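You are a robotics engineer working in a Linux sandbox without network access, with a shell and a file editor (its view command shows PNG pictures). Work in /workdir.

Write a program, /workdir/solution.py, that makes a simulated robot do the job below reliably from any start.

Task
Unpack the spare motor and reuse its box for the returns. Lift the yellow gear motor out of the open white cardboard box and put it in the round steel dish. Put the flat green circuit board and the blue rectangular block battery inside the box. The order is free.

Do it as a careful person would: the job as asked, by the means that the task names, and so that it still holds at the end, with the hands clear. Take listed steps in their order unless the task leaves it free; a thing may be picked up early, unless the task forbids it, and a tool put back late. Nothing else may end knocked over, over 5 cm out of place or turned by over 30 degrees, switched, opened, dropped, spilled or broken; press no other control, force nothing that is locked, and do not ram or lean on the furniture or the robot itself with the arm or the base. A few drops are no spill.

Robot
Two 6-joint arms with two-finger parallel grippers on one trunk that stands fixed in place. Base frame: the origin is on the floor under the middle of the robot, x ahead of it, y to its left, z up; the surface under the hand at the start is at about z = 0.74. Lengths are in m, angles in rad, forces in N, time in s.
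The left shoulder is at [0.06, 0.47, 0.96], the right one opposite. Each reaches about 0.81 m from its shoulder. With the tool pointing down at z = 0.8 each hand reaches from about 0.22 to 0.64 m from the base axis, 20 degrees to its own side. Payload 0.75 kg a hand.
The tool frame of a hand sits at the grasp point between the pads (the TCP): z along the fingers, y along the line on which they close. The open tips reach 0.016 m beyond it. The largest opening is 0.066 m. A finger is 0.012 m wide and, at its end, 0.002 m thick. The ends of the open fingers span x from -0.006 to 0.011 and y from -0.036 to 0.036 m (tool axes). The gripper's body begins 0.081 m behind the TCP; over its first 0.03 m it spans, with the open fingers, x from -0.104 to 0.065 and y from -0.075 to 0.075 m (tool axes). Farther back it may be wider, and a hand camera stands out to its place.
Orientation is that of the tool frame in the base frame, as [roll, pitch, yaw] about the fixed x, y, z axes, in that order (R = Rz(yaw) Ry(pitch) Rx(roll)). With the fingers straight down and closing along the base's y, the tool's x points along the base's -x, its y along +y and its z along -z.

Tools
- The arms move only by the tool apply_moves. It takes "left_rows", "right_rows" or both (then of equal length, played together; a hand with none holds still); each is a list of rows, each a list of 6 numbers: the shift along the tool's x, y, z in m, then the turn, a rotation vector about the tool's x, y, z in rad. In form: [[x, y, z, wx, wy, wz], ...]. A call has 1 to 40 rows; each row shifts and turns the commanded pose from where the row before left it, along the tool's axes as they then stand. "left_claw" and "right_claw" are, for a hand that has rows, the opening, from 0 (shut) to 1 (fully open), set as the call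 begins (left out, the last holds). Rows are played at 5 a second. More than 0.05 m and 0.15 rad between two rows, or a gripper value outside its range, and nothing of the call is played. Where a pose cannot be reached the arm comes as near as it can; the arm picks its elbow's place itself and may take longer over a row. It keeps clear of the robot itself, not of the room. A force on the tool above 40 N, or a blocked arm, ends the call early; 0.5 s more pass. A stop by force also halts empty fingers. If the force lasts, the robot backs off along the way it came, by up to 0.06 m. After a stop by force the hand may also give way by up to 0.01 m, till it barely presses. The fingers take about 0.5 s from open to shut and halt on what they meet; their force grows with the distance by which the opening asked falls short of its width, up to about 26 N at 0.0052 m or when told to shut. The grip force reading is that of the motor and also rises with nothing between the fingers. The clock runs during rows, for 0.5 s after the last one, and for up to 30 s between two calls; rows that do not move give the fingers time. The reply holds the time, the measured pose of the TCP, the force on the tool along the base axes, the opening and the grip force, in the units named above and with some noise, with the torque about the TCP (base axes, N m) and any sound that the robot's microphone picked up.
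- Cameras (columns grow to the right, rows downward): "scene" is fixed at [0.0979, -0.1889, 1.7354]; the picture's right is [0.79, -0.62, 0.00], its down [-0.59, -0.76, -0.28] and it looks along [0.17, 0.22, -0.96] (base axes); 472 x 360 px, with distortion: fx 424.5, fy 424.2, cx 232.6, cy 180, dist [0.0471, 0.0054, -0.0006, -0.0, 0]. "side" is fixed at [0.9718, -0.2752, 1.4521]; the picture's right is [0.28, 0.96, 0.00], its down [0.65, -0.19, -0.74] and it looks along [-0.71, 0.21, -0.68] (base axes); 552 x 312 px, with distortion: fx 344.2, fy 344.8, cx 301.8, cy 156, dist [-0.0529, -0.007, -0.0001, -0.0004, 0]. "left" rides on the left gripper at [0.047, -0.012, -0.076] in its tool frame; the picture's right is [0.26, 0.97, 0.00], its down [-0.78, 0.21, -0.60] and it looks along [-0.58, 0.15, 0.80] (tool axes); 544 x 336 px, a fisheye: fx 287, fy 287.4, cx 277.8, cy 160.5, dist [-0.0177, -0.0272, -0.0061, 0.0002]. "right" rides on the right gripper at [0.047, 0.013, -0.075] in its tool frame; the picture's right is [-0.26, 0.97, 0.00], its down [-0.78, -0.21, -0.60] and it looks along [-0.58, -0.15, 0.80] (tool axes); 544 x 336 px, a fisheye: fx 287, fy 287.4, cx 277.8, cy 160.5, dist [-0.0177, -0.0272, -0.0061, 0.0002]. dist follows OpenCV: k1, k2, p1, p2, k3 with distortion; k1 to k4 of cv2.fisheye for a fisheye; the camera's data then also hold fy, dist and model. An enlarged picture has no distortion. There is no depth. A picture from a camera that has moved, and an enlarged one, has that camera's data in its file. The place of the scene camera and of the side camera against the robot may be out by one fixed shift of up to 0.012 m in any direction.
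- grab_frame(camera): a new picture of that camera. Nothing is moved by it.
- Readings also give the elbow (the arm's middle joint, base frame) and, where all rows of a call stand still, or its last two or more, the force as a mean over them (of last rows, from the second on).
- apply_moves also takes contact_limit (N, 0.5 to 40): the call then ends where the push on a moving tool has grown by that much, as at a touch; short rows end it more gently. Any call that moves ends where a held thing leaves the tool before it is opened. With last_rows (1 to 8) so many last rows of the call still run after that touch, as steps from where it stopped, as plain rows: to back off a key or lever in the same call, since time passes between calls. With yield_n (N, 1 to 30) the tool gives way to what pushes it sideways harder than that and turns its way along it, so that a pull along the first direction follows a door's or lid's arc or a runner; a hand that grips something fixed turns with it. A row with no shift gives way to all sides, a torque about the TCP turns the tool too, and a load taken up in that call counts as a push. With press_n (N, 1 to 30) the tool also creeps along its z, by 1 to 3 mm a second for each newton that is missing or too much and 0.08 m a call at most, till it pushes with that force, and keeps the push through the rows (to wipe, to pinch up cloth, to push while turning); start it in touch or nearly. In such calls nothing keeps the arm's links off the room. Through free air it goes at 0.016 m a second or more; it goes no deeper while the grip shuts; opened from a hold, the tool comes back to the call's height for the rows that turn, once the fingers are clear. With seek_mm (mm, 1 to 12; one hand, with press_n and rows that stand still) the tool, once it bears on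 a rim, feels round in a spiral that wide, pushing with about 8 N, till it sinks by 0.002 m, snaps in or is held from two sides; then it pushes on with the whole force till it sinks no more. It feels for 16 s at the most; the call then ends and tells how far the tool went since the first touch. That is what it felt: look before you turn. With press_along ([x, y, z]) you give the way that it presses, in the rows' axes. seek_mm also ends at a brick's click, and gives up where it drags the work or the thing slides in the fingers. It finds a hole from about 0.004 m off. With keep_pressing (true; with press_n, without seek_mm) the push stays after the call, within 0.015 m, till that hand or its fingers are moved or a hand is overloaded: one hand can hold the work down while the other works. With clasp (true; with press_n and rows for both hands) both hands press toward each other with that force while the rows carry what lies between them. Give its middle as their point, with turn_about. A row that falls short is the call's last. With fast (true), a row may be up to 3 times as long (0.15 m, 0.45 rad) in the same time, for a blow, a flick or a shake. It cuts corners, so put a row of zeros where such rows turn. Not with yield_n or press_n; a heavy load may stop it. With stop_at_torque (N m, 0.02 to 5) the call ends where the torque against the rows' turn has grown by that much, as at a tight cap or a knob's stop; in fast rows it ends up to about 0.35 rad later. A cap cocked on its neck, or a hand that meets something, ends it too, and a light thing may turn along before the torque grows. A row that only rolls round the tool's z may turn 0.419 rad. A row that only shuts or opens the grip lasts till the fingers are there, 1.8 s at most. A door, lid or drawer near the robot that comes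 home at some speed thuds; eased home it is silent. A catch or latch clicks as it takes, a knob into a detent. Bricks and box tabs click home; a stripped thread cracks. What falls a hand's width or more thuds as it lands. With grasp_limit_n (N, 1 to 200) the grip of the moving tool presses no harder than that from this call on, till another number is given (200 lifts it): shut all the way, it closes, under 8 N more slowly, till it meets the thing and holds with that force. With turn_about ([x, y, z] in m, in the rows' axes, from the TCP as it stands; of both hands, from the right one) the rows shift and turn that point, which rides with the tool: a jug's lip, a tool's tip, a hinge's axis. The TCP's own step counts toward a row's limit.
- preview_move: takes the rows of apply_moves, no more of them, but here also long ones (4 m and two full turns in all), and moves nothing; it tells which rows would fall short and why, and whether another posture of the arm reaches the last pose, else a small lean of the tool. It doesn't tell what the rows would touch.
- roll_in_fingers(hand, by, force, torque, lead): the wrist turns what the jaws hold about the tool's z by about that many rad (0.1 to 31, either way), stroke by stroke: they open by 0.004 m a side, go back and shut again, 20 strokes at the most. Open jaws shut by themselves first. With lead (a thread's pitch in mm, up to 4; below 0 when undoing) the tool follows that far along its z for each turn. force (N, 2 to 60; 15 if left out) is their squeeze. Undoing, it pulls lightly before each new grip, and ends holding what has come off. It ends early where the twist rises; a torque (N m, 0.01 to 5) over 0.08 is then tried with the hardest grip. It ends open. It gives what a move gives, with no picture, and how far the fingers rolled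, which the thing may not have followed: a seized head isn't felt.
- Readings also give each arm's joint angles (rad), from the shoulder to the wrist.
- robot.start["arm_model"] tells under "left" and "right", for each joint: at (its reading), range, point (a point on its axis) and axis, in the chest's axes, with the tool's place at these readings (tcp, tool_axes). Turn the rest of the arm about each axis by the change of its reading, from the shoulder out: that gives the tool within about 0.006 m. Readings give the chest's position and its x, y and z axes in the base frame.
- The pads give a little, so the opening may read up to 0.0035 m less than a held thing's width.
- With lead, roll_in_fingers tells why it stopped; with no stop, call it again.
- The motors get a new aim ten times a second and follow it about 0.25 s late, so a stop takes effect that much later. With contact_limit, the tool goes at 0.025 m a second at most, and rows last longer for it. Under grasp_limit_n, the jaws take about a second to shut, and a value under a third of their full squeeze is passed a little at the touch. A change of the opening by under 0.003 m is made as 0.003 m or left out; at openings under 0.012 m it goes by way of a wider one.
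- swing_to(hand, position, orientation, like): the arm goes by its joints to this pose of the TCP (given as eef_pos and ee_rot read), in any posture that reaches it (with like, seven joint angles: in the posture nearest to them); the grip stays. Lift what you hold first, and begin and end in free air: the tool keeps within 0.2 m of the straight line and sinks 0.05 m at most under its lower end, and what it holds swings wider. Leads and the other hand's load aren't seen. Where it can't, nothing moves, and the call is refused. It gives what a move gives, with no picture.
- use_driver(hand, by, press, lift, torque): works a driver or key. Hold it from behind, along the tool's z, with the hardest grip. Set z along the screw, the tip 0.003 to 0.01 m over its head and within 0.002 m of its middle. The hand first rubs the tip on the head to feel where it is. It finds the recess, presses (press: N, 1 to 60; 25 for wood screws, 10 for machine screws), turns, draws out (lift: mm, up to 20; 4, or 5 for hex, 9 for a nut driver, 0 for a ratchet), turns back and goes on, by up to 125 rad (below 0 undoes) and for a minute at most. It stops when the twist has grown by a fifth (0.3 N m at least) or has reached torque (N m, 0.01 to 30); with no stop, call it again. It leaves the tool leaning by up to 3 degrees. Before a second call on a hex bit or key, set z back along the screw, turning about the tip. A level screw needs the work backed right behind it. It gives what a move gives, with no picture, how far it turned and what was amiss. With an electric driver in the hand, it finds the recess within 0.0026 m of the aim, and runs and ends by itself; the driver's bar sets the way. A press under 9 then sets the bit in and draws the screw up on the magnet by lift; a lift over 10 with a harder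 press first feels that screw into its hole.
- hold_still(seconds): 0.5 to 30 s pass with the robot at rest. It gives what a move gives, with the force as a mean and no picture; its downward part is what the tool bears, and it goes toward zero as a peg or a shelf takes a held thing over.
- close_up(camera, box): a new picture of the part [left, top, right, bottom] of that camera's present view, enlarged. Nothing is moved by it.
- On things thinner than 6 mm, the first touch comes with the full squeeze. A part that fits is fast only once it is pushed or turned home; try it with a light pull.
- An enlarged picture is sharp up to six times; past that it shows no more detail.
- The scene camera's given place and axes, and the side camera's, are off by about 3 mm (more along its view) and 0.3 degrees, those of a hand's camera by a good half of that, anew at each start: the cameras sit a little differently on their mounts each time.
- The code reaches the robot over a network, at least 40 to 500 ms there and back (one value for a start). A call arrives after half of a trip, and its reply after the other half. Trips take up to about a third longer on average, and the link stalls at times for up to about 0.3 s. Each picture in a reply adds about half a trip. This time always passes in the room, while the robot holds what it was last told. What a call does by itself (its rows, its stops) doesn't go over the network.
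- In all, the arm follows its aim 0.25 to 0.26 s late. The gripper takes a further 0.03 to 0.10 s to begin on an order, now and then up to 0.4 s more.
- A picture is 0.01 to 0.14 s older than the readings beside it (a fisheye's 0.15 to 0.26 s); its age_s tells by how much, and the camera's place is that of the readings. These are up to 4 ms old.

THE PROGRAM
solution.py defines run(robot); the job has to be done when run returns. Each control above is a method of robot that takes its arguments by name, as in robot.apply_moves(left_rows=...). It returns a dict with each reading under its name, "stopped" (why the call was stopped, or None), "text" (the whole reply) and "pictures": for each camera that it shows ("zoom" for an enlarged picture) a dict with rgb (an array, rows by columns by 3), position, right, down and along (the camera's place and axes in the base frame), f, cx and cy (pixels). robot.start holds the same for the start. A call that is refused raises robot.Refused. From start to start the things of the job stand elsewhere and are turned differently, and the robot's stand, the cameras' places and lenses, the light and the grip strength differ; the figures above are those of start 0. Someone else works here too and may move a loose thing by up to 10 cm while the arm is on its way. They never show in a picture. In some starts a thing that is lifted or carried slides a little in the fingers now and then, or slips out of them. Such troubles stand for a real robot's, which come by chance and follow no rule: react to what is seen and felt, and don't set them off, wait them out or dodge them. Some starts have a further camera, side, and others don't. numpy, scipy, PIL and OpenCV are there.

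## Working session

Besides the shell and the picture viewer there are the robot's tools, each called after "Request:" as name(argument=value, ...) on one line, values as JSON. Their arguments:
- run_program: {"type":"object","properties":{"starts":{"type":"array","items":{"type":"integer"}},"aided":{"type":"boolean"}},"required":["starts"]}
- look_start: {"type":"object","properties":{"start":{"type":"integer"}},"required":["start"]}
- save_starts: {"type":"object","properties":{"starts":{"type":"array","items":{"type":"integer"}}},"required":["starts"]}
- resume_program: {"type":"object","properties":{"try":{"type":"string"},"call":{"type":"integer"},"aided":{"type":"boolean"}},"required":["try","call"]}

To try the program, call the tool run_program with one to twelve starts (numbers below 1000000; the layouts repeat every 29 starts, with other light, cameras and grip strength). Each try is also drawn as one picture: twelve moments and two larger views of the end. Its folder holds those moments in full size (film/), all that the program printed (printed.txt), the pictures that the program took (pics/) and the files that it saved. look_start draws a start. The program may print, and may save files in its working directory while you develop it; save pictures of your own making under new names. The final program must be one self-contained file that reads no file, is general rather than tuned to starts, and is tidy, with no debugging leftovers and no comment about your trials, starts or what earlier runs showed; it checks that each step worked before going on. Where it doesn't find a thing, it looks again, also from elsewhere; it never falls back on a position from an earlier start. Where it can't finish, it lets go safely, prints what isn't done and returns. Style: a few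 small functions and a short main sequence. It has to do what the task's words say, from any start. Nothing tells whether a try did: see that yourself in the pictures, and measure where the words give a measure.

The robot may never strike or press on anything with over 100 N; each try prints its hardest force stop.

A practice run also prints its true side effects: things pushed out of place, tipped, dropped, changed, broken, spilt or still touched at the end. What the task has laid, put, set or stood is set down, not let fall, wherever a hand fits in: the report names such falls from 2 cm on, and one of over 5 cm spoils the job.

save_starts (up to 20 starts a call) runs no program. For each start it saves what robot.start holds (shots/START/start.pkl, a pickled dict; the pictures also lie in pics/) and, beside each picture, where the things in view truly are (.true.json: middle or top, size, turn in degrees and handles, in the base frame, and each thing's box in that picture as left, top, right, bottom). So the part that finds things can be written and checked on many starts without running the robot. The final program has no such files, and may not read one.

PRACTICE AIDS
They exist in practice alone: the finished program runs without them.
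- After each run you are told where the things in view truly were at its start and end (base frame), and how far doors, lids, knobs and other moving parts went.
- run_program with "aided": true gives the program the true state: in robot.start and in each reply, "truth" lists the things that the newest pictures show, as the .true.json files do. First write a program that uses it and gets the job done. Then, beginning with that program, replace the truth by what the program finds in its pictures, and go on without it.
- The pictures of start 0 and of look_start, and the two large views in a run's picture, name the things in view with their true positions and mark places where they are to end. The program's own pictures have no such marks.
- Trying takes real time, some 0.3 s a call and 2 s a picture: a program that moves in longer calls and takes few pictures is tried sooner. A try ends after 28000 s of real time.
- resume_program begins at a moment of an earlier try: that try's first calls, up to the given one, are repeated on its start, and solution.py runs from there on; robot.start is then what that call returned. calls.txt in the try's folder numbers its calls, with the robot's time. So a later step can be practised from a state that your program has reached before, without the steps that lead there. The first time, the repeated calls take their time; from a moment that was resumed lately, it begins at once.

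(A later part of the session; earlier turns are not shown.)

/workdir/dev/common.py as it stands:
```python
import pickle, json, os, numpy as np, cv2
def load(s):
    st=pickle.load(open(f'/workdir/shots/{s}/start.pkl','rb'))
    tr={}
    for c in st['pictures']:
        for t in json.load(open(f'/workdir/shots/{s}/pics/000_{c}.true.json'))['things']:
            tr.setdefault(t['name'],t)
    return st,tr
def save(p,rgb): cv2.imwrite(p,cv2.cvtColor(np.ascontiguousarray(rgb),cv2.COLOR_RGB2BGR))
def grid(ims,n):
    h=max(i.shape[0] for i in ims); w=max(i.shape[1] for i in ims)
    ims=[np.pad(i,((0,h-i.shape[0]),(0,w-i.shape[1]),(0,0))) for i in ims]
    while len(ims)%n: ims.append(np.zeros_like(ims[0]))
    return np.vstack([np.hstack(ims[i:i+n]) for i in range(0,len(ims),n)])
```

Request:
run_program(starts=[0], aided=true)

```text
start 0: the program ran to its end; ended at 33 s after 28 calls; force stops 0; side effects: none; picture: runs/003_start0/film.png
truly, at the start (base frame, m): gear motor middle [0.383, -0.118, 0.766], turned 173.0 degrees; parts dish top [0.278, 0.113, 0.754], turned -13.0 degrees; blinker kit board middle [0.621, -0.073, 0.746], turned -120.0 degrees; spares box middle [0.385, -0.12, 0.788], turned 173.0 degrees; block battery middle [0.303, -0.242, 0.764], turned 82.0 degrees; steel parts dish middle [0.278, 0.113, 0.761], turned -13.0 degrees; foam pad middle [0.385, -0.12, 0.748], turned 173.0 degrees; red probe middle [0.478, -0.215, 0.745], turned -90.0 degrees; black probe middle [0.52, -0.215, 0.745], turned -90.0 degrees; green rechargeable cell middle [0.496, -0.1, 0.748], turned -90.0 degrees; soldering iron middle [0.506, 0.136, 0.78], turned -90.0 degrees; orange rechargeable cell middle [0.511, -0.1, 0.748], turned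 -90.0 degrees; black test lead plug middle [0.56, -0.38, 0.779], turned -90.0 degrees; red test lead middle [0.49, -0.394, 0.746]; blue rechargeable cell middle [0.526, -0.1, 0.748], turned -90.0 degrees; black test lead middle [0.552, -0.328, 0.746]
truly, at the end (base frame, m): gear motor middle [0.383, -0.118, 0.766], turned 173.0 degrees; parts dish top [0.278, 0.113, 0.754], turned -13.0 degrees; blinker kit board middle [0.621, -0.073, 0.746], turned -120.0 degrees; spares box middle [0.385, -0.12, 0.788], turned 173.0 degrees; block battery middle [0.303, -0.242, 0.764], turned 82.0 degrees; foam pad middle [0.385, -0.12, 0.748], turned 173.0 degrees; red probe middle [0.478, -0.215, 0.745], turned -90.0 degrees; black probe middle [0.52, -0.215, 0.745], turned -90.0 degrees; green rechargeable cell middle [0.496, -0.1, 0.748], turned -90.0 degrees; orange rechargeable cell middle [0.511, -0.1, 0.748], turned -90.0 degrees; blue rechargeable cell middle [0.526, -0.1, 0.748], turned -90.0 degrees; cell tray middle [0.52, -0.1, 0.744], turned -90.0 degrees; red test lead middle [0.49, -0.394, 0.746]; purple rechargeable cell middle [0.541, -0.1, 0.748], turned -90.0 degrees; supply lead plug middle [0.513, 0.369, 0.768], turned -90.0 degrees; black test lead middle [0.552, -0.328, 0.746]
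de {'position': array([ 0.9718, -0.2752,  1.4521]), 'right': array([0.2832, 0.9591, 0.    ]), 'down': array([ 0.6484, -0.1914, -0.7368]), 'along': array([-0.7067,  0.2086, -0.6761]), 'f': 1573.9, 'cx': 80.1, 'cy': -366.3, 'age_s': 0.024, 'rgb': (315, 552, 3)}
zoom side {'position': array([ 0.9718, -0.2752,  1.4521]), 'right': array([0.2832, 0.9591, 0.    ]), 'down': array([ 0.6484, -0.1914, -0.7368]), 'along': array([-0.7067,  0.2086, -0.6761]), 'f': 1587.0, 'cx': 544.0, 'cy': 46.0, 'age_s': 0.048, 'rgb': (315, 552, 3)}
zoom side {'position': array([ 0.9718, -0.2752,  1.4521]), 'right': array([0.2832, 0.9591, 0.    ]), 'down': array([ 0.6484, -0.1914, -0.7368]), 'along': array([-0.7067,  0.2086, -0.6761]), 'f': 1609.2, 'cx': 7.2, 'cy': 173.4, 'age_s': 0.019, 'rgb': (315, 552, 3)}
4.68 times; it has an f, cx and cy of its own
right to [ 0.621 -0.073  0.95 ] err [-85.7 -94.1  29.3] [ 0.0912 -0.1147 -0.0912] None 10.9 [-19.3, -13.2, -5.0] []
right to [ 0.621 -0.073  0.86 ] err [-87.2 -94.5  11.3] [-0.8921  1.5477 -0.0792] None 12.4 [26.1, 15.8, 0.4] []
right to [ 0.621 -0.073  0.8  ] err [-83.8 -91.4  33.6] [ 0.3201 -0.4013 -0.0901] None 14.1 [2.9, 1.1, 4.2] []
right to [ 0.621 -0.073  0.95 ] err [-84.5 -92.9  29.2] [ 0.2055 -0.1723 -0.2055] None 16.8 [-11.2, -6.7, -0.7] []
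right to [ 0.303 -0.242  0.95 ] err [-82.3 -90.6  26.6] [ 0.0909 -0.1721 -0.2057] None 19.9 [8.9, 7.4, 1.9] []
right to [ 0.303 -0.242  0.84 ] err [-83.8 -91.   32.8] [ 0.6635 -0.9173 -0.0859] None 21.4 [-0.4, 2.3, 7.5] []
right to [ 0.303 -0.242  0.95 ] err [-87.1 -94.8  20.7] [-0.6064  0.2876 -0.2043] None 23.2 [2.8, 0.5, -8.7] []
right to [ 0.383 -0.118  0.95 ] err [-86.4 -95.8  27.4] [ 0.059  -0.446  -0.5967] None 26.4 [-8.5, -10.9, -5.1] []
right to [ 0.383 -0.118  0.88 ] err [-83.5 -91.5  33. ] [ 0.4376 -0.6654 -0.198 ] None 28.1 [0.9, 1.1, 7.1] []
zoom side {'position': array([ 0.9718, -0.2752,  1.4521]), 'right': array([0.2832, 0.9591, 0.    ]), 'down': array([ 0.6484, -0.1914, -0.7368]), 'along': array([-0.7067,  0.2086, -0.6761]), 'f': 1201.9, 'cx': 303.2, 'cy': 188.8, 'age_s': 0.033, 'rgb': (315, 552, 3)}
right to [ 0.383 -0.118  0.95 ] err [-85.4 -95.   14.9] [-1.5253  0.9139  0.218 ] None 32.4 [1.3, -0.5, -9.8] []
zoom side {'position': array([ 0.9718, -0.2752,  1.4521]), 'right': array([0.2832, 0.9591, 0.    ]), 'down': array([ 0.6484, -0.1914, -0.7368]), 'along': array([-0.7067,  0.2086, -0.6761]), 'f': 1200.6, 'cx': 303.3, 'cy': 272.7, 'age_s': 0.033, 'rgb': (315, 552, 3)}
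```

```bash
cd /workdir/runs/003_start0; ls . pics film; head -c 3000 printed.txt; cat calls.txt | cut -c1-200 | head -8
```

```text
.:
calls.txt
film
film.png
log.pkl
pics
printed.txt
solution.py

film:
00_0s.png
01_5s.png
02_5s.png
03_11s.png
04_11s.png
05_17s.png
06_17s.png
07_23s.png
08_23s.png
09_28s.png
10_28s.png
11_33s.png

pics:
000_left.json
000_left.png
000_right.json
000_right.png
000_scene.json
000_scene.png
000_side.json
000_side.png
003_zoom.json
003_zoom.png
004_zoom.json
004_zoom.png
006_zoom.json
006_zoom.png
007_zoom.json
007_zoom.png
008_zoom.json
008_zoom.png
009_zoom.json
009_zoom.png
010_zoom.json
010_zoom.png
011_zoom.json
011_zoom.png
015_right.json
015_right.png
017_right.json
017_right.png
018_zoom.json
018_zoom.png
023_right.json
023_right.png
027_right.json
027_right.png
029_right.json
029_right.png
031_zoom.json
031_zoom.png
033_zoom.json
033_zoom.png
<class 'list'> ['gear motor', 'parts dish', 'blinker kit board', 'spares box', 'block battery', 'steel parts dish', 'foam pad', 'red probe', 'black probe', 'green rechargeable cell', 'soldering iron', 'orange rechargeable cell', 'black test lead plug', 'red test lead', 'blue rechargeable cell', 'black test lead']
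['Refused', 'start']
left to [0.3  0.35 1.05] err [ 0.2 -0.2 -1.5] [-0.2629  0.6876 -0.0324] None 2.5 [10.2, -4.5, 5.3] []
t: 2.5
left_eef_pos: [0.3002, 0.3498, 1.0485]
left_ee_rot: [-3.137, -0.012, 3.141]
left_ft_force: [10.2, -4.5, 5.3]
left_moment: [0.29, 0.38, 0.0]
left_grip_width: 0.0661
left_finger_force: 0.3
left_joint angles: [0.457, -0.291, 0.0, 1.916, 0.01, 1.527, 0.456]
left_elbow: [0.0341, 0.4831, 1.2639]
right_eef_pos: [0.344, -0.2374, 1.091]
right_ee_rot: [-3.135, -0.009, -3.14]
right_ft_force: [3.9, 2.4, 2.9]
right_moment: [-0.03, 0.2, 0.04]
right_grip_width: 0.0661
right_finger_force: 0.1
right_joint angles: [0.686, 0.038, 0.0, 1.421, 0.002, 1.693, 0.682]
right_elbow: [0.1151, -0.425, 1.2569]
left joints allow a turn about the tool's z of: [3.491, -2.618]
chest position: [0.0002, 0.0002, 0.96]
chest axes: [[1.0, 0.0, 0.0], [0.0, 1.0, 0.0], [0.0, 0.0, 1.0]]
right to [ 0.3  -0.42  1.05] err [ 2.   2.6 -0.3] [ 0.0914  0.5729 -0.0344] None 4.3 [11.8, 2.7, 6.8] []
zoom scene {'position': array([ 0.0979, -0.1889,  1.7354]), 'right': array([ 0.7877, -0.6161,  0.    ]), 'down': array([-0.5914, -0.7561, -0.2803]), 'along': array([ 0.1727,  0.2208, -0.9599]), 'f': 2236.4, 'cx': -165.4, 'cy': 70.4, 'age_s': 0.02, 'rgb': (357, 472, 3)}
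zoom scene {'position': array([ 0.0979, -0.1889,  1.7354]), 'right': array([ 0.7877, -0.6161,  0.    ]), 'down': array([-0.5914, -0.7561, -0.2803]), 'along': array([ 0.1727,  0.2208, -0.9599]), 'f': 2235.8, 'cx': -472.1, 'cy': 430.1, 'age_s': 0.014, 'rgb': (357, 472, 3)}
zoom scene {'position': array([ 0.0979, -0.1889,  1.7354]), 'right': array([ 0.7877, -0.6161,  0.    ]), 'down': array([-0.5914, -0.7561, -0.2803]), 'along': array([ 0.1727,  0.2208, -0.9599]), 'f': 2238.5, 'cx': -212.3, 'cy': -265.7, 'age_s': 0.015, 'rgb': (357, 472, 3)}
zoom scene {'position': array([ 0.0979, -0.1889,  1.7354]), 'right': array([ 0.7877, -0.6161,  0.    ]), 'down': array([-0.5914, -0.7561, -0.2803]), 'along': array([ 0.1727,  0.2208, -0.9599]), 'f': 2228.4, 'cx': 333.5, 'cy': 309.5, 'age_s': 0.023, 'rgb': (357, 472, 3)}
zoom side {'position': array([ 0.9718, -0.2752,  1.4521]), 'right': array([0.2832, 0.9591, 0.    ]), 'down': array([ 0.6484, -0.1914, -0.7368]), 'along': array([-0.7067,  0.2086, -0.6761]), 'f': 1591.4, 'cx': 307.3, 'cy': -4.9, 'age_s': 0.02, 'rgb': (315, 552, 3)}
zoom side {'position': array([ 0.9718, -0.2752,  1.4521]), 'right': array([0.2832, 0.9591, 0.    ]), 'down': array([ 0.6484, -0.1914, -0.7368]), 'along': array([-0.7067,  0.2086, -0.6761]), 'f': 1573.9, 'cx': 80.1, 'cy': -366.3, 'age_s': 0.024, 'rgb': (315, 552, 3)}
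zoom side {'position': array([ 0.9718, -0.2752,  1.4521]), 'right': array([0.1 2.5 s apply_moves
2 4.3 s apply_moves
3 4.7 s close_up
4 5.1 s close_up
5 5.6 s close_up
6 6.1 s close_up
7 6.5 s close_up
8 7.0 s close_up
```

```bash
cd /workdir/dev; python3 -c "
from common import *
d='../runs/003_start0/pics/'
ims=[cv2.imread(d+f)[:,:,::-1] for f in ['003_zoom.png','004_zoom.png','006_zoom.png','007_zoom.png','009_zoom.png','010_zoom.png','011_zoom.png','031_zoom.png','033_zoom.png']]
save('h.png',grid(ims,3))
for s in range(29):
    st,tr=load(s)
    out=[]
    for n in ['spares box','parts dish','block battery','blinker kit board']:
        t=tr[n]; c=np.array(t.get('centre',t.get('top')))[:2]
        dl=c-[0.06,0.47]; dr=c-[0.06,-0.47]
        o='%s L%.3f R%.3f'%(n[:7],np.linalg.norm(dl),np.linalg.norm(dr))
        if 'board' in n:
            a=np.radians(t['yaw']); u=np.array([np.cos(a),np.sin(a)])
            for d in (dl,dr):
                o+=' | along %.3f across %.3f'%(abs(d@u),abs(np.cross(np.r_[u,0],np.r_[d,0])[2]))
        out.append(o)
    print(s,'  '.join(out))
"; grep -n -i -E "short|reach" ../runs/003_start0/printed.txt | head
```

```text
0 spares  L0.674 R0.478  parts d L0.418 R0.622  block b L0.752 R0.333  blinker L0.781 R0.687 | along 0.190 across 0.757 | along 0.624 across 0.287
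1 spares  L0.555 R0.571  parts d L0.311 R0.858  block b L0.802 R0.388  blinker L0.695 R0.766 | along 0.298 across 0.628 | along 0.739 across 0.202
2 spares  L0.634 R0.480  parts d L0.393 R0.675  block b L0.789 R0.341  blinker L0.629 R0.667 | along 0.297 across 0.555 | along 0.572 across 0.344
3 spares  L0.536 R0.538  parts d L0.334 R0.751  block b L0.778 R0.357  blinker L0.760 R0.691 | along 0.339 across 0.680 | along 0.560 across 0.405
4 spares  L0.617 R0.415  parts d L0.435 R0.599  block b L0.771 R0.360  blinker L0.683 R0.633 | along 0.505 across 0.460 | along 0.435 across 0.460
5 spares  L0.553 R0.505  parts d L0.306 R0.764  block b L0.825 R0.352  blinker L0.674 R0.740 | along 0.556 across 0.381 | along 0.343 across 0.656
6 spares  L0.508 R0.566  parts d L0.305 R0.806  block b L0.688 R0.436  blinker L0.636 R0.833 | along 0.635 across 0.042 | along 0.223 across 0.803
7 spares  L0.617 R0.453  parts d L0.410 R0.618  block b L0.740 R0.294  blinker L0.778 R0.659 | along 0.628 across 0.459 | along 0.465 across 0.467
8 spares  L0.595 R0.481  parts d L0.398 R0.654  block b L0.870 R0.379  blinker L0.773 R0.694 | along 0.692 across 0.345 | along 0.417 across 0.554
9 spares  L0.612 R0.544  parts d L0.577 R0.768  block b L0.622 R0.392  blinker L0.953 R0.595 | along 0.953 across 0.023 | along 0.212 across 0.556
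10 spares  L0.577 R0.588  parts d L0.419 R0.713  block b L0.775 R0.441  blinker L0.688 R0.645 | along 0.104 across 0.680 | along 0.637 across 0.102
11 spares  L0.582 R0.545  parts d L0.316 R0.749  block b L0.733 R0.411  blinker L0.683 R0.704 | along 0.455 across 0.510 | along 0.485 across 0.510
12 spares  L0.656 R0.525  parts d L0.585 R0.779  block b L0.716 R0.289  blinker L0.946 R0.606 | along 0.934 across 0.156 | along 0.104 across 0.597
13 spares  L0.618 R0.464  parts d L0.329 R0.732  block b L0.679 R0.332  blinker L0.632 R0.597 | along 0.214 across 0.595 | along 0.520 across 0.294
14 spares  L0.543 R0.635  parts d L0.297 R0.823  block b L0.766 R0.322  blinker L0.699 R0.756 | along 0.416 across 0.561 | along 0.524 across 0.545
15 spares  L0.490 R0.560  parts d L0.303 R0.731  block b L0.751 R0.269  blinker L0.695 R0.706 | along 0.646 across 0.257 | along 0.324 across 0.627
16 spares  L0.601 R0.540  parts d L0.375 R0.772  block b L0.743 R0.286  blinker L0.689 R0.765 | along 0.411 across 0.553 | along 0.529 across 0.553
17 spares  L0.692 R0.459  parts d L0.413 R0.655  block b L0.797 R0.283  blinker L0.758 R0.682 | along 0.630 across 0.422 | along 0.290 across 0.618
18 spares  L0.571 R0.480  parts d L0.294 R0.768  block b L0.827 R0.420  blinker L0.683 R0.704 | along 0.455 across 0.510 | along 0.485 across 0.510
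19 spares  L0.561 R0.476  parts d L0.436 R0.647  block b L0.718 R0.400  blinker L0.691 R0.670 | along 0.563 across 0.400 | along 0.363 across 0.564
20 spares  L0.700 R0.415  parts d L0.451 R0.579  block b L0.786 R0.296  blinker L0.737 R0.659 | along 0.206 across 0.708 | along 0.647 across 0.122
21 spares  L0.682 R0.351  parts d L0.400 R0.658  block b L0.858 R0.233  blinker L0.616 R0.600 | along 0.403 across 0.466 | along 0.370 across 0.473
22 spares  L0.367 R0.696  parts d L0.222 R0.951  block b L0.687 R0.409  blinker L0.594 R0.846 | along 0.295 across 0.516 | along 0.644 across 0.549
23 spares  L0.593 R0.475  parts d L0.618 R0.811  block b L0.744 R0.408  blinker L0.940 R0.603 | along 0.315 across 0.886 | along 0.473 across 0.374
24 spares  L0.614 R0.425  parts d L0.458 R0.656  block b L0.881 R0.276  blinker L0.843 R0.621 | along 0.599 across 0.593 | along 0.517 across 0.343
25 spares  L0.411 R0.642  parts d L0.299 R0.886  block b L0.714 R0.373  blinker L0.662 R0.848 | along 0.626 across 0.216 | along 0.463 across 0.710
26 spares  L0.595 R0.497  parts d L0.409 R0.640  block b L0.766 R0.254  blinker L0.683 R0.633 | along 0.505 across 0.460 | along 0.435 across 0.460
27 spares  L0.599 R0.470  parts d L0.412 R0.641  block b L0.862 R0.277  blinker L0.695 R0.704 | along 0.591 across 0.366 | along 0.427 across 0.560
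28 spares  L0.407 R0.624  parts d L0.304 R0.895  block b L0.642 R0.526  blinker L0.661 R0.843 | along 0.074 across 0.657 | along 0.791 across 0.290
```

View /workdir/dev/h.png

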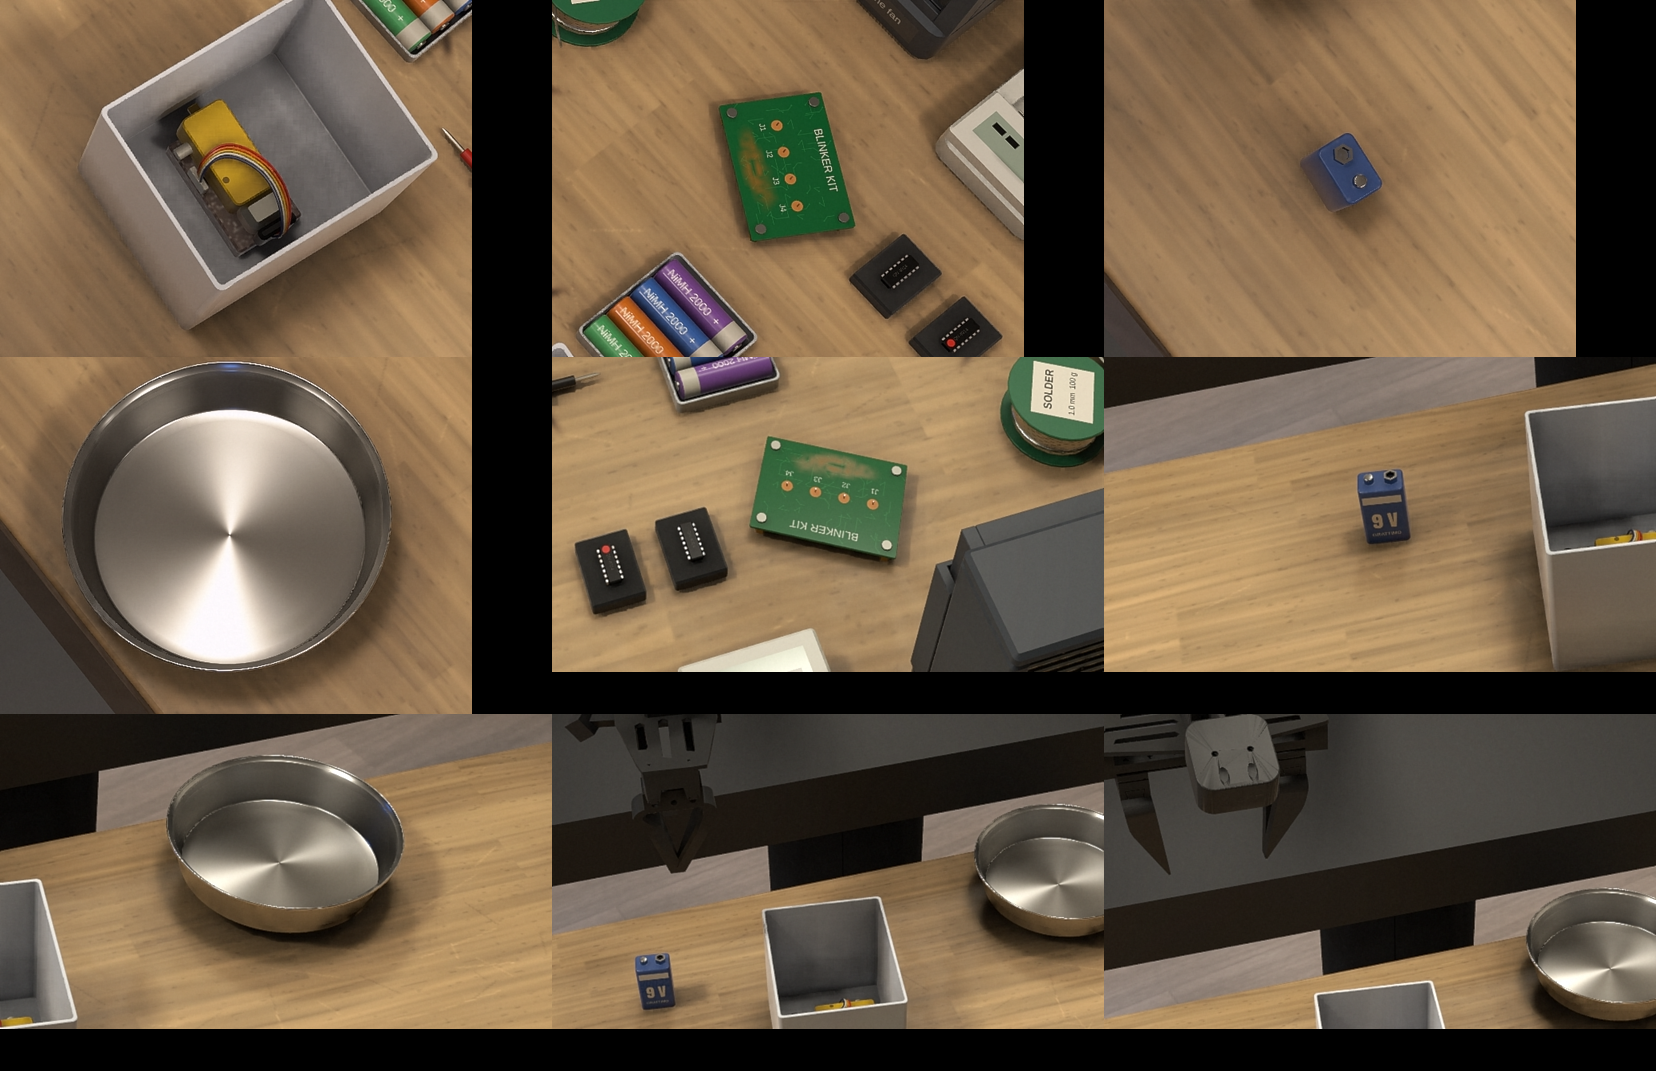

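```bash
cd /workdir/dev; cat >> common.py <<'EOF'
from scipy.spatial.transform import Rotation as Rot
np.set_printoptions(precision=4, suppress=True, linewidth=170)
def proj(p,P,pos=None,R=None):
    R=np.c_[p['right'],p['down'],p['along']] if R is None else R
    d=(np.atleast_2d(P)-(p['position'] if pos is None else pos))@R
    if p.get('model')=='fisheye':
        r=np.hypot(d[:,0],d[:,1])+1e-12; th=np.arctan2(r,d[:,2]); k=p['dist']
        td=th*(1+k[0]*th**2+k[1]*th**4+k[2]*th**6+k[3]*th**8); x=d[:,0]/r*td; y=d[:,1]/r*td
    else:
        x=d[:,0]/d[:,2]; y=d[:,1]/d[:,2]
        if 'dist' in p:
            k1,k2,p1,p2,k3=p['dist']; r2=x*x+y*y; g=1+k1*r2+k2*r2**2+k3*r2**3
            x,y=x*g+2*p1*x*y+p2*(r2+2*x*x), y*g+p1*(r2+2*y*y)+2*p2*x*y
    return np.c_[p['cx']+p['f']*x,p['cy']+p.get('fy',p['f'])*y]
def wire(img,p,t,sc=1,col=(255,0,255),**k):
    c=np.array(t['centre']); s=np.array(t['size'])/2; R=Rot.from_euler('z',t['yaw'],degrees=True)
    V=[np.array([a,b,d]) for a in(-1,1) for b in(-1,1) for d in(-1,1)]
    for a in V:
        for b in V:
            if np.abs(a-b).sum()==2 and (a-b).sum()>0:
                uv=(proj(p,c+R.apply(np.linspace(a*s,b*s,10)),**k)+.5)*sc-.5
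                if np.abs(uv).max()<1e4: cv2.polylines(img,[np.round(uv*16).astype(np.int32)],False,col,1,cv2.LINE_AA,4)
EOF
python3 -c "
from common import *
L=pickle.load(open('../runs/003_start0/log.pkl','rb'))
st,tr=load(0)
ims=[]
for e in L:
    if e[0]=='grab' or (e[0]=='zoom' and e[1]=='right'):
        p=list(e[-1]['pictures'].values())[0]; im=p['rgb'].copy()
        print([k for k in e[-1] if k not in('pictures',)][:6], e[-1]['text'][:100], p['position'], p['f'], p['cx'],p['cy'],p['along'])
        for n in ['spares box','blinker kit board','block battery']: wire(im,p,tr[n])
        ims.append(im)
save('h.png',grid(ims,3))
print([e[-1]['text'] for e in L if e[0]=='go'][2])
"
```

```text
['stopped', 'text', 'taken', 'truth'] taken [ 0.4889 -0.1539  0.9466] 287.0 277.8 160.5 [ 0.5553 -0.1667 -0.8147]
['stopped', 'text', 'taken', 'truth'] taken [ 0.4899 -0.1528  0.908 ] 287.0 277.8 160.5 [ 0.5817 -0.1497 -0.7995]
['stopped', 'text', '2.11 times; it has an f, cx and cy of its own', 'truth'] 2.11 times; it has an f, cx and cy of its own [ 0.4899 -0.1528  0.9079] 604.8 237.5 402.8 [ 0.5815 -0.1498 -0.7996]
['stopped', 'text', 'taken', 'truth'] taken [ 0.171  -0.3217  0.9465] 287.0 277.8 160.5 [ 0.5907 -0.144  -0.794 ]
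['stopped', 'text', 'taken', 'truth'] taken [ 0.278  -0.2592  1.0528] 287.0 277.8 160.5 [ 0.2307  0.5537 -0.8002]
['stopped', 'text', 'taken', 'truth'] taken [ 0.2806 -0.2557  0.9872] 287.0 277.8 160.5 [ 0.2319  0.5595 -0.7957]
t: 10.9
left_eef_pos: [0.2995, 0.3514, 1.0477]
left_ee_rot: [-3.135, -0.012, -3.138]
left_ft_force: [6.2, -3.4, 2.0]
left_moment: [0.21, 0.31, 0.04]
left_grip_width: 0.0661
left_finger_force: 0.0
left_joint angles: [0.452, -0.295, 0.0, 1.923, 0.012, 1.524, 0.454]
left_elbow: [0.0331, 0.4831, 1.2641]
right_eef_pos: [0.5353, -0.1671, 0.9793]
right_ee_rot: [3.14, 0.002, 3.14]
right_ft_force: [-19.3, -13.2, -5.0]
right_moment: [0.27, -0.21, 0.09]
right_grip_width: 0.0661
right_finger_force: 0.0
right_joint angles: [0.567, 0.934, 0.0, 0.339, 0.002, 1.868, 0.567]
right_elbow: [0.293, -0.3211, 1.091]
right hand out of reach, approached as far as the arm can: row 10 (row 10: the arm is stretched; short by 0.017 m and 0.0 rad)
right joints allow a turn about the tool's z of: [2.443, -3.491]
chest position: [0.0002, 0.0002, 0.96]
chest axes: [[1.0, 0.0, 0.0], [0.0, 1.0, 0.0], [0.0, 0.0, 1.0]]
```

View /workdir/dev/h.png

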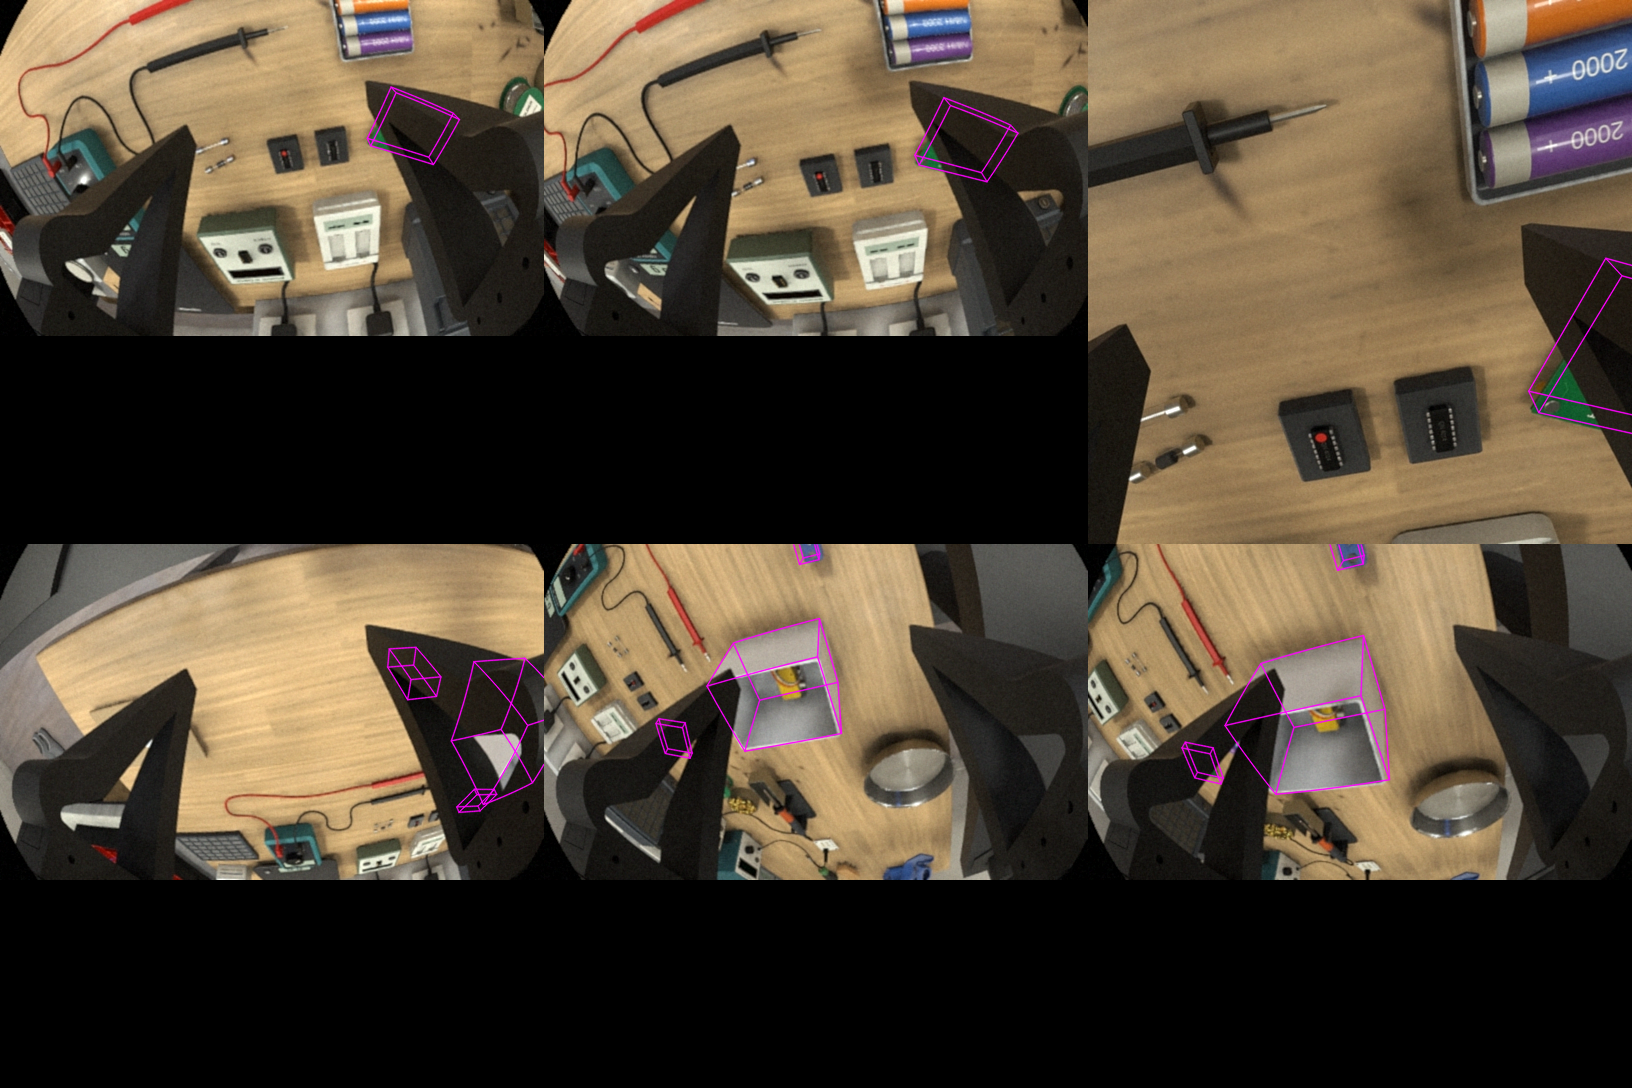

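```bash
cd /workdir/dev; python3 -c "
from common import *
ims=[]
for s in [1,2,3,5,10,11]:
  st,tr=load(s)
  for c in ['left','right']:
        p=st['pictures'][c]; im=p['rgb'].copy()
        for n in ['spares box','blinker kit board','block battery','steel parts dish']: 
            if n in tr: wire(im,p,tr[n])
        ims.append(im)
save('h.png',grid(ims,3))
"
```

```text
(no output)
```

View /workdir/dev/h.png

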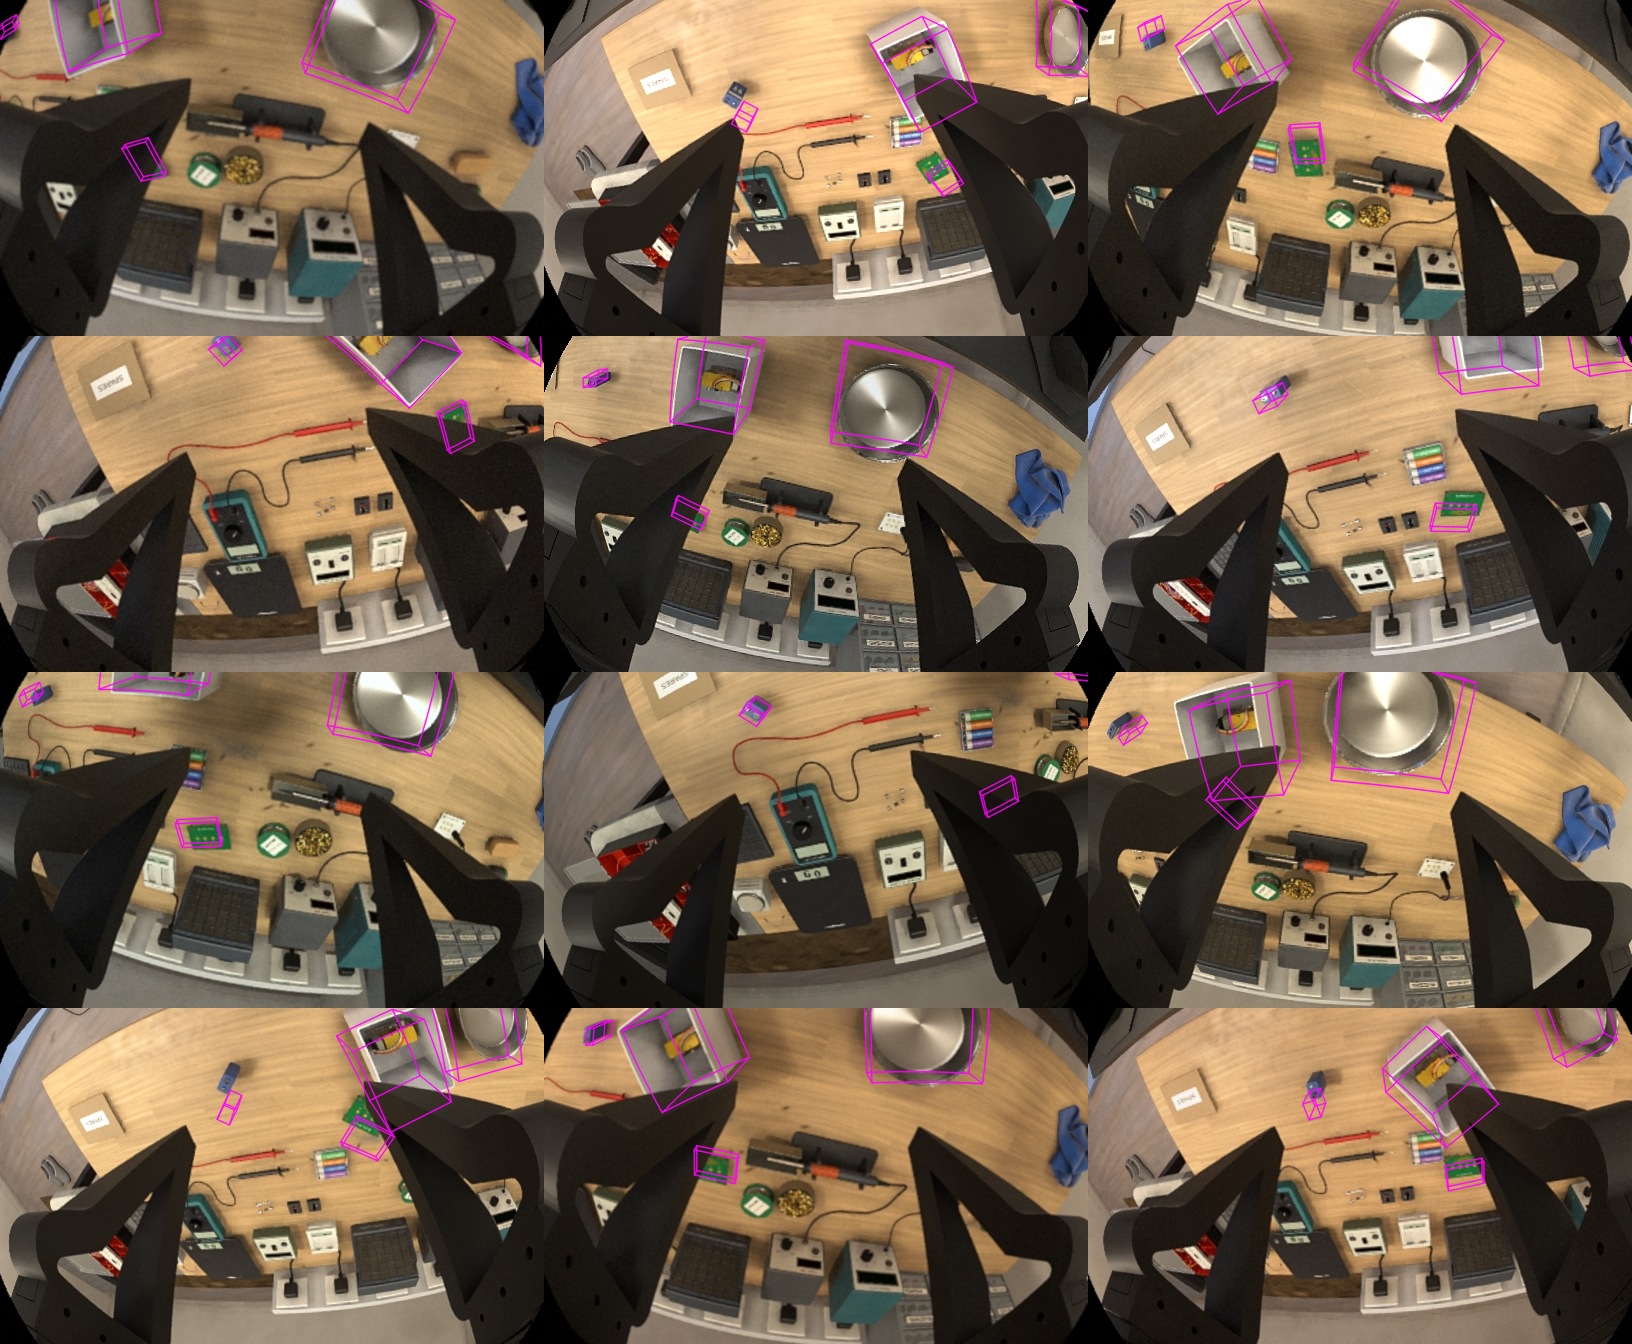

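```bash
cd /workdir; cat > dev/lib0.py <<'EOF'
import pickle, numpy as np, cv2
from scipy.spatial.transform import Rotation as Rot
np.set_printoptions(precision=4, suppress=True)
LOG=[]
SH={'left':np.array([.06,.47,.96]),'right':np.array([.06,-.47,.96])}
def project(p, P):
    d=np.atleast_2d(P)-p['position']
    x=d@p['right']/(d@p['along']); y=d@p['down']/(d@p['along'])
    return np.c_[p['cx']+p['f']*x, p['cy']+p['f']*y]
def pose(r,h): return np.array(r[h+'_eef_pos']), Rot.from_euler('xyz',r[h+'_ee_rot'])
def down(yaw,tilt=0): return Rot.from_euler('z',yaw)*Rot.from_euler('y',-tilt)*Rot.from_euler('xyz',[np.pi,0,np.pi])
def rows_to(p0,R0,p1,R1,step=0.04,astep=0.13):
    rv=(R0.inv()*R1).as_rotvec(); n=max(1,int(np.ceil(max(np.linalg.norm(p1-p0)/step,np.linalg.norm(rv)/astep))))
    rows=[]
    for i in range(n):
        R=R0*Rot.from_rotvec(rv*i/n)
        rows.append([*R.inv().apply((p1-p0)/n),*(rv/n)])
    return [[float(v) for v in r] for r in rows]
class B:
    def __init__(s,robot):
        s.robot=robot; s.st=robot.start; s.last=s.st
        s.cmd={h:pose(s.st,h) for h in SH}
        s.tr={t['name']:t for t in s.st.get('truth',[])}
    def go(s,h,p,R,still=0,claw=None,**k):
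        p=np.array(p,float)
        if claw is not None: k[h+'_claw']=claw
        r=s.robot.apply_moves(**{h+'_rows':rows_to(*s.cmd[h],p,R,step=k.pop('step',.04))+[[0.]*6]*still},**k)
        s.cmd[h]=(p,R); q,Q=pose(r,h); s.last=r
        odd=[l for l in r['text'].split('\n') if not l.startswith(('left_','right_','t:','chest','left joints','right joints'))]
        print(h,'to',p,'err',np.round((q-p)*1000,1),np.round(np.degrees((Q*R.inv()).as_rotvec()),1),r['stopped'],r['t'],r[h+'_ft_force'],r[h+'_grip_width'],odd)
        if r['stopped'] or any('reach' in l for l in odd): s.cmd[h]=(q,Q)
        LOG.append(('go',h,p,R.as_matrix(),r)); return r
    def zoom(s,cam,P,half,tag='zoom'):
        pic=s.st['pictures'][cam]; H,W=pic['rgb'].shape[:2]
        u,v=project(pic,np.array(P))[0]; hv=half*H/W
        u=np.clip(u,half,W-half); v=np.clip(v,hv,H-hv)
        r=s.robot.close_up(camera=cam,box=[int(u-half),int(v-hv),int(u+half),int(v+hv)])
        LOG.append((tag,cam,r,s.last)); return r
    def grab(s,cam,tag='grab'):
        r=s.robot.grab_frame(camera=cam); LOG.append((tag,cam,r,s.last)); return r
    def park(s,h): return s.go(h,[.25,SH[h][1],1.08],down(0))
    def save(s): pickle.dump(LOG,open('log.pkl','wb'))
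EOF
cat dev/lib0.py > solution.py; cat >> solution.py <<'EOF'
def run(robot):
    b=B(robot); rng=np.random.default_rng(1)
    for h in SH: b.park(h)
    b.grab('scene','scene'); b.grab('side','scene')
    sc=b.st['pictures']['scene']; half=0.17*sc['f']/(sc['position'][2]-.74)
    for x in (.32,.55):
        for y in (-.3,-.1,.1,.3): b.zoom('scene',[x,y,.74],half,'tile')
    for h,sg in (('left',1),('right',-1)):
        for (x,y,z,dyaw,tilt) in [(.3,.3,.95,0,0),(.3,.3,.87,0,0),(.3,.3,.87,1.3,0),(.3,.3,.87,-1.3,0),(.3,.12,.87,0,0),(.3,.12,.95,0,0),(.33,0,.9,0,0),(.33,0,.9,1.4,0),(.33,0,.9,-1.4,0),(.4,.1,.87,0,0),(.45,0,.87,0,.35),(.54,0.02,.87,0,.6),(.54,0.02,.83,0,.6),(.45,.25,.87,0,0),(.3,.3,.87,0,0),(.3,.3,.95,0,0)]:
            p=np.array([x,y*sg,z]); d=p-SH[h]; yaw=np.arctan2(d[1],d[0])
            b.go(h,p,down(yaw+dyaw,tilt),still=2); b.grab(h)
        b.park(h)
    b.save()
EOF
```

```text
(no output)
```

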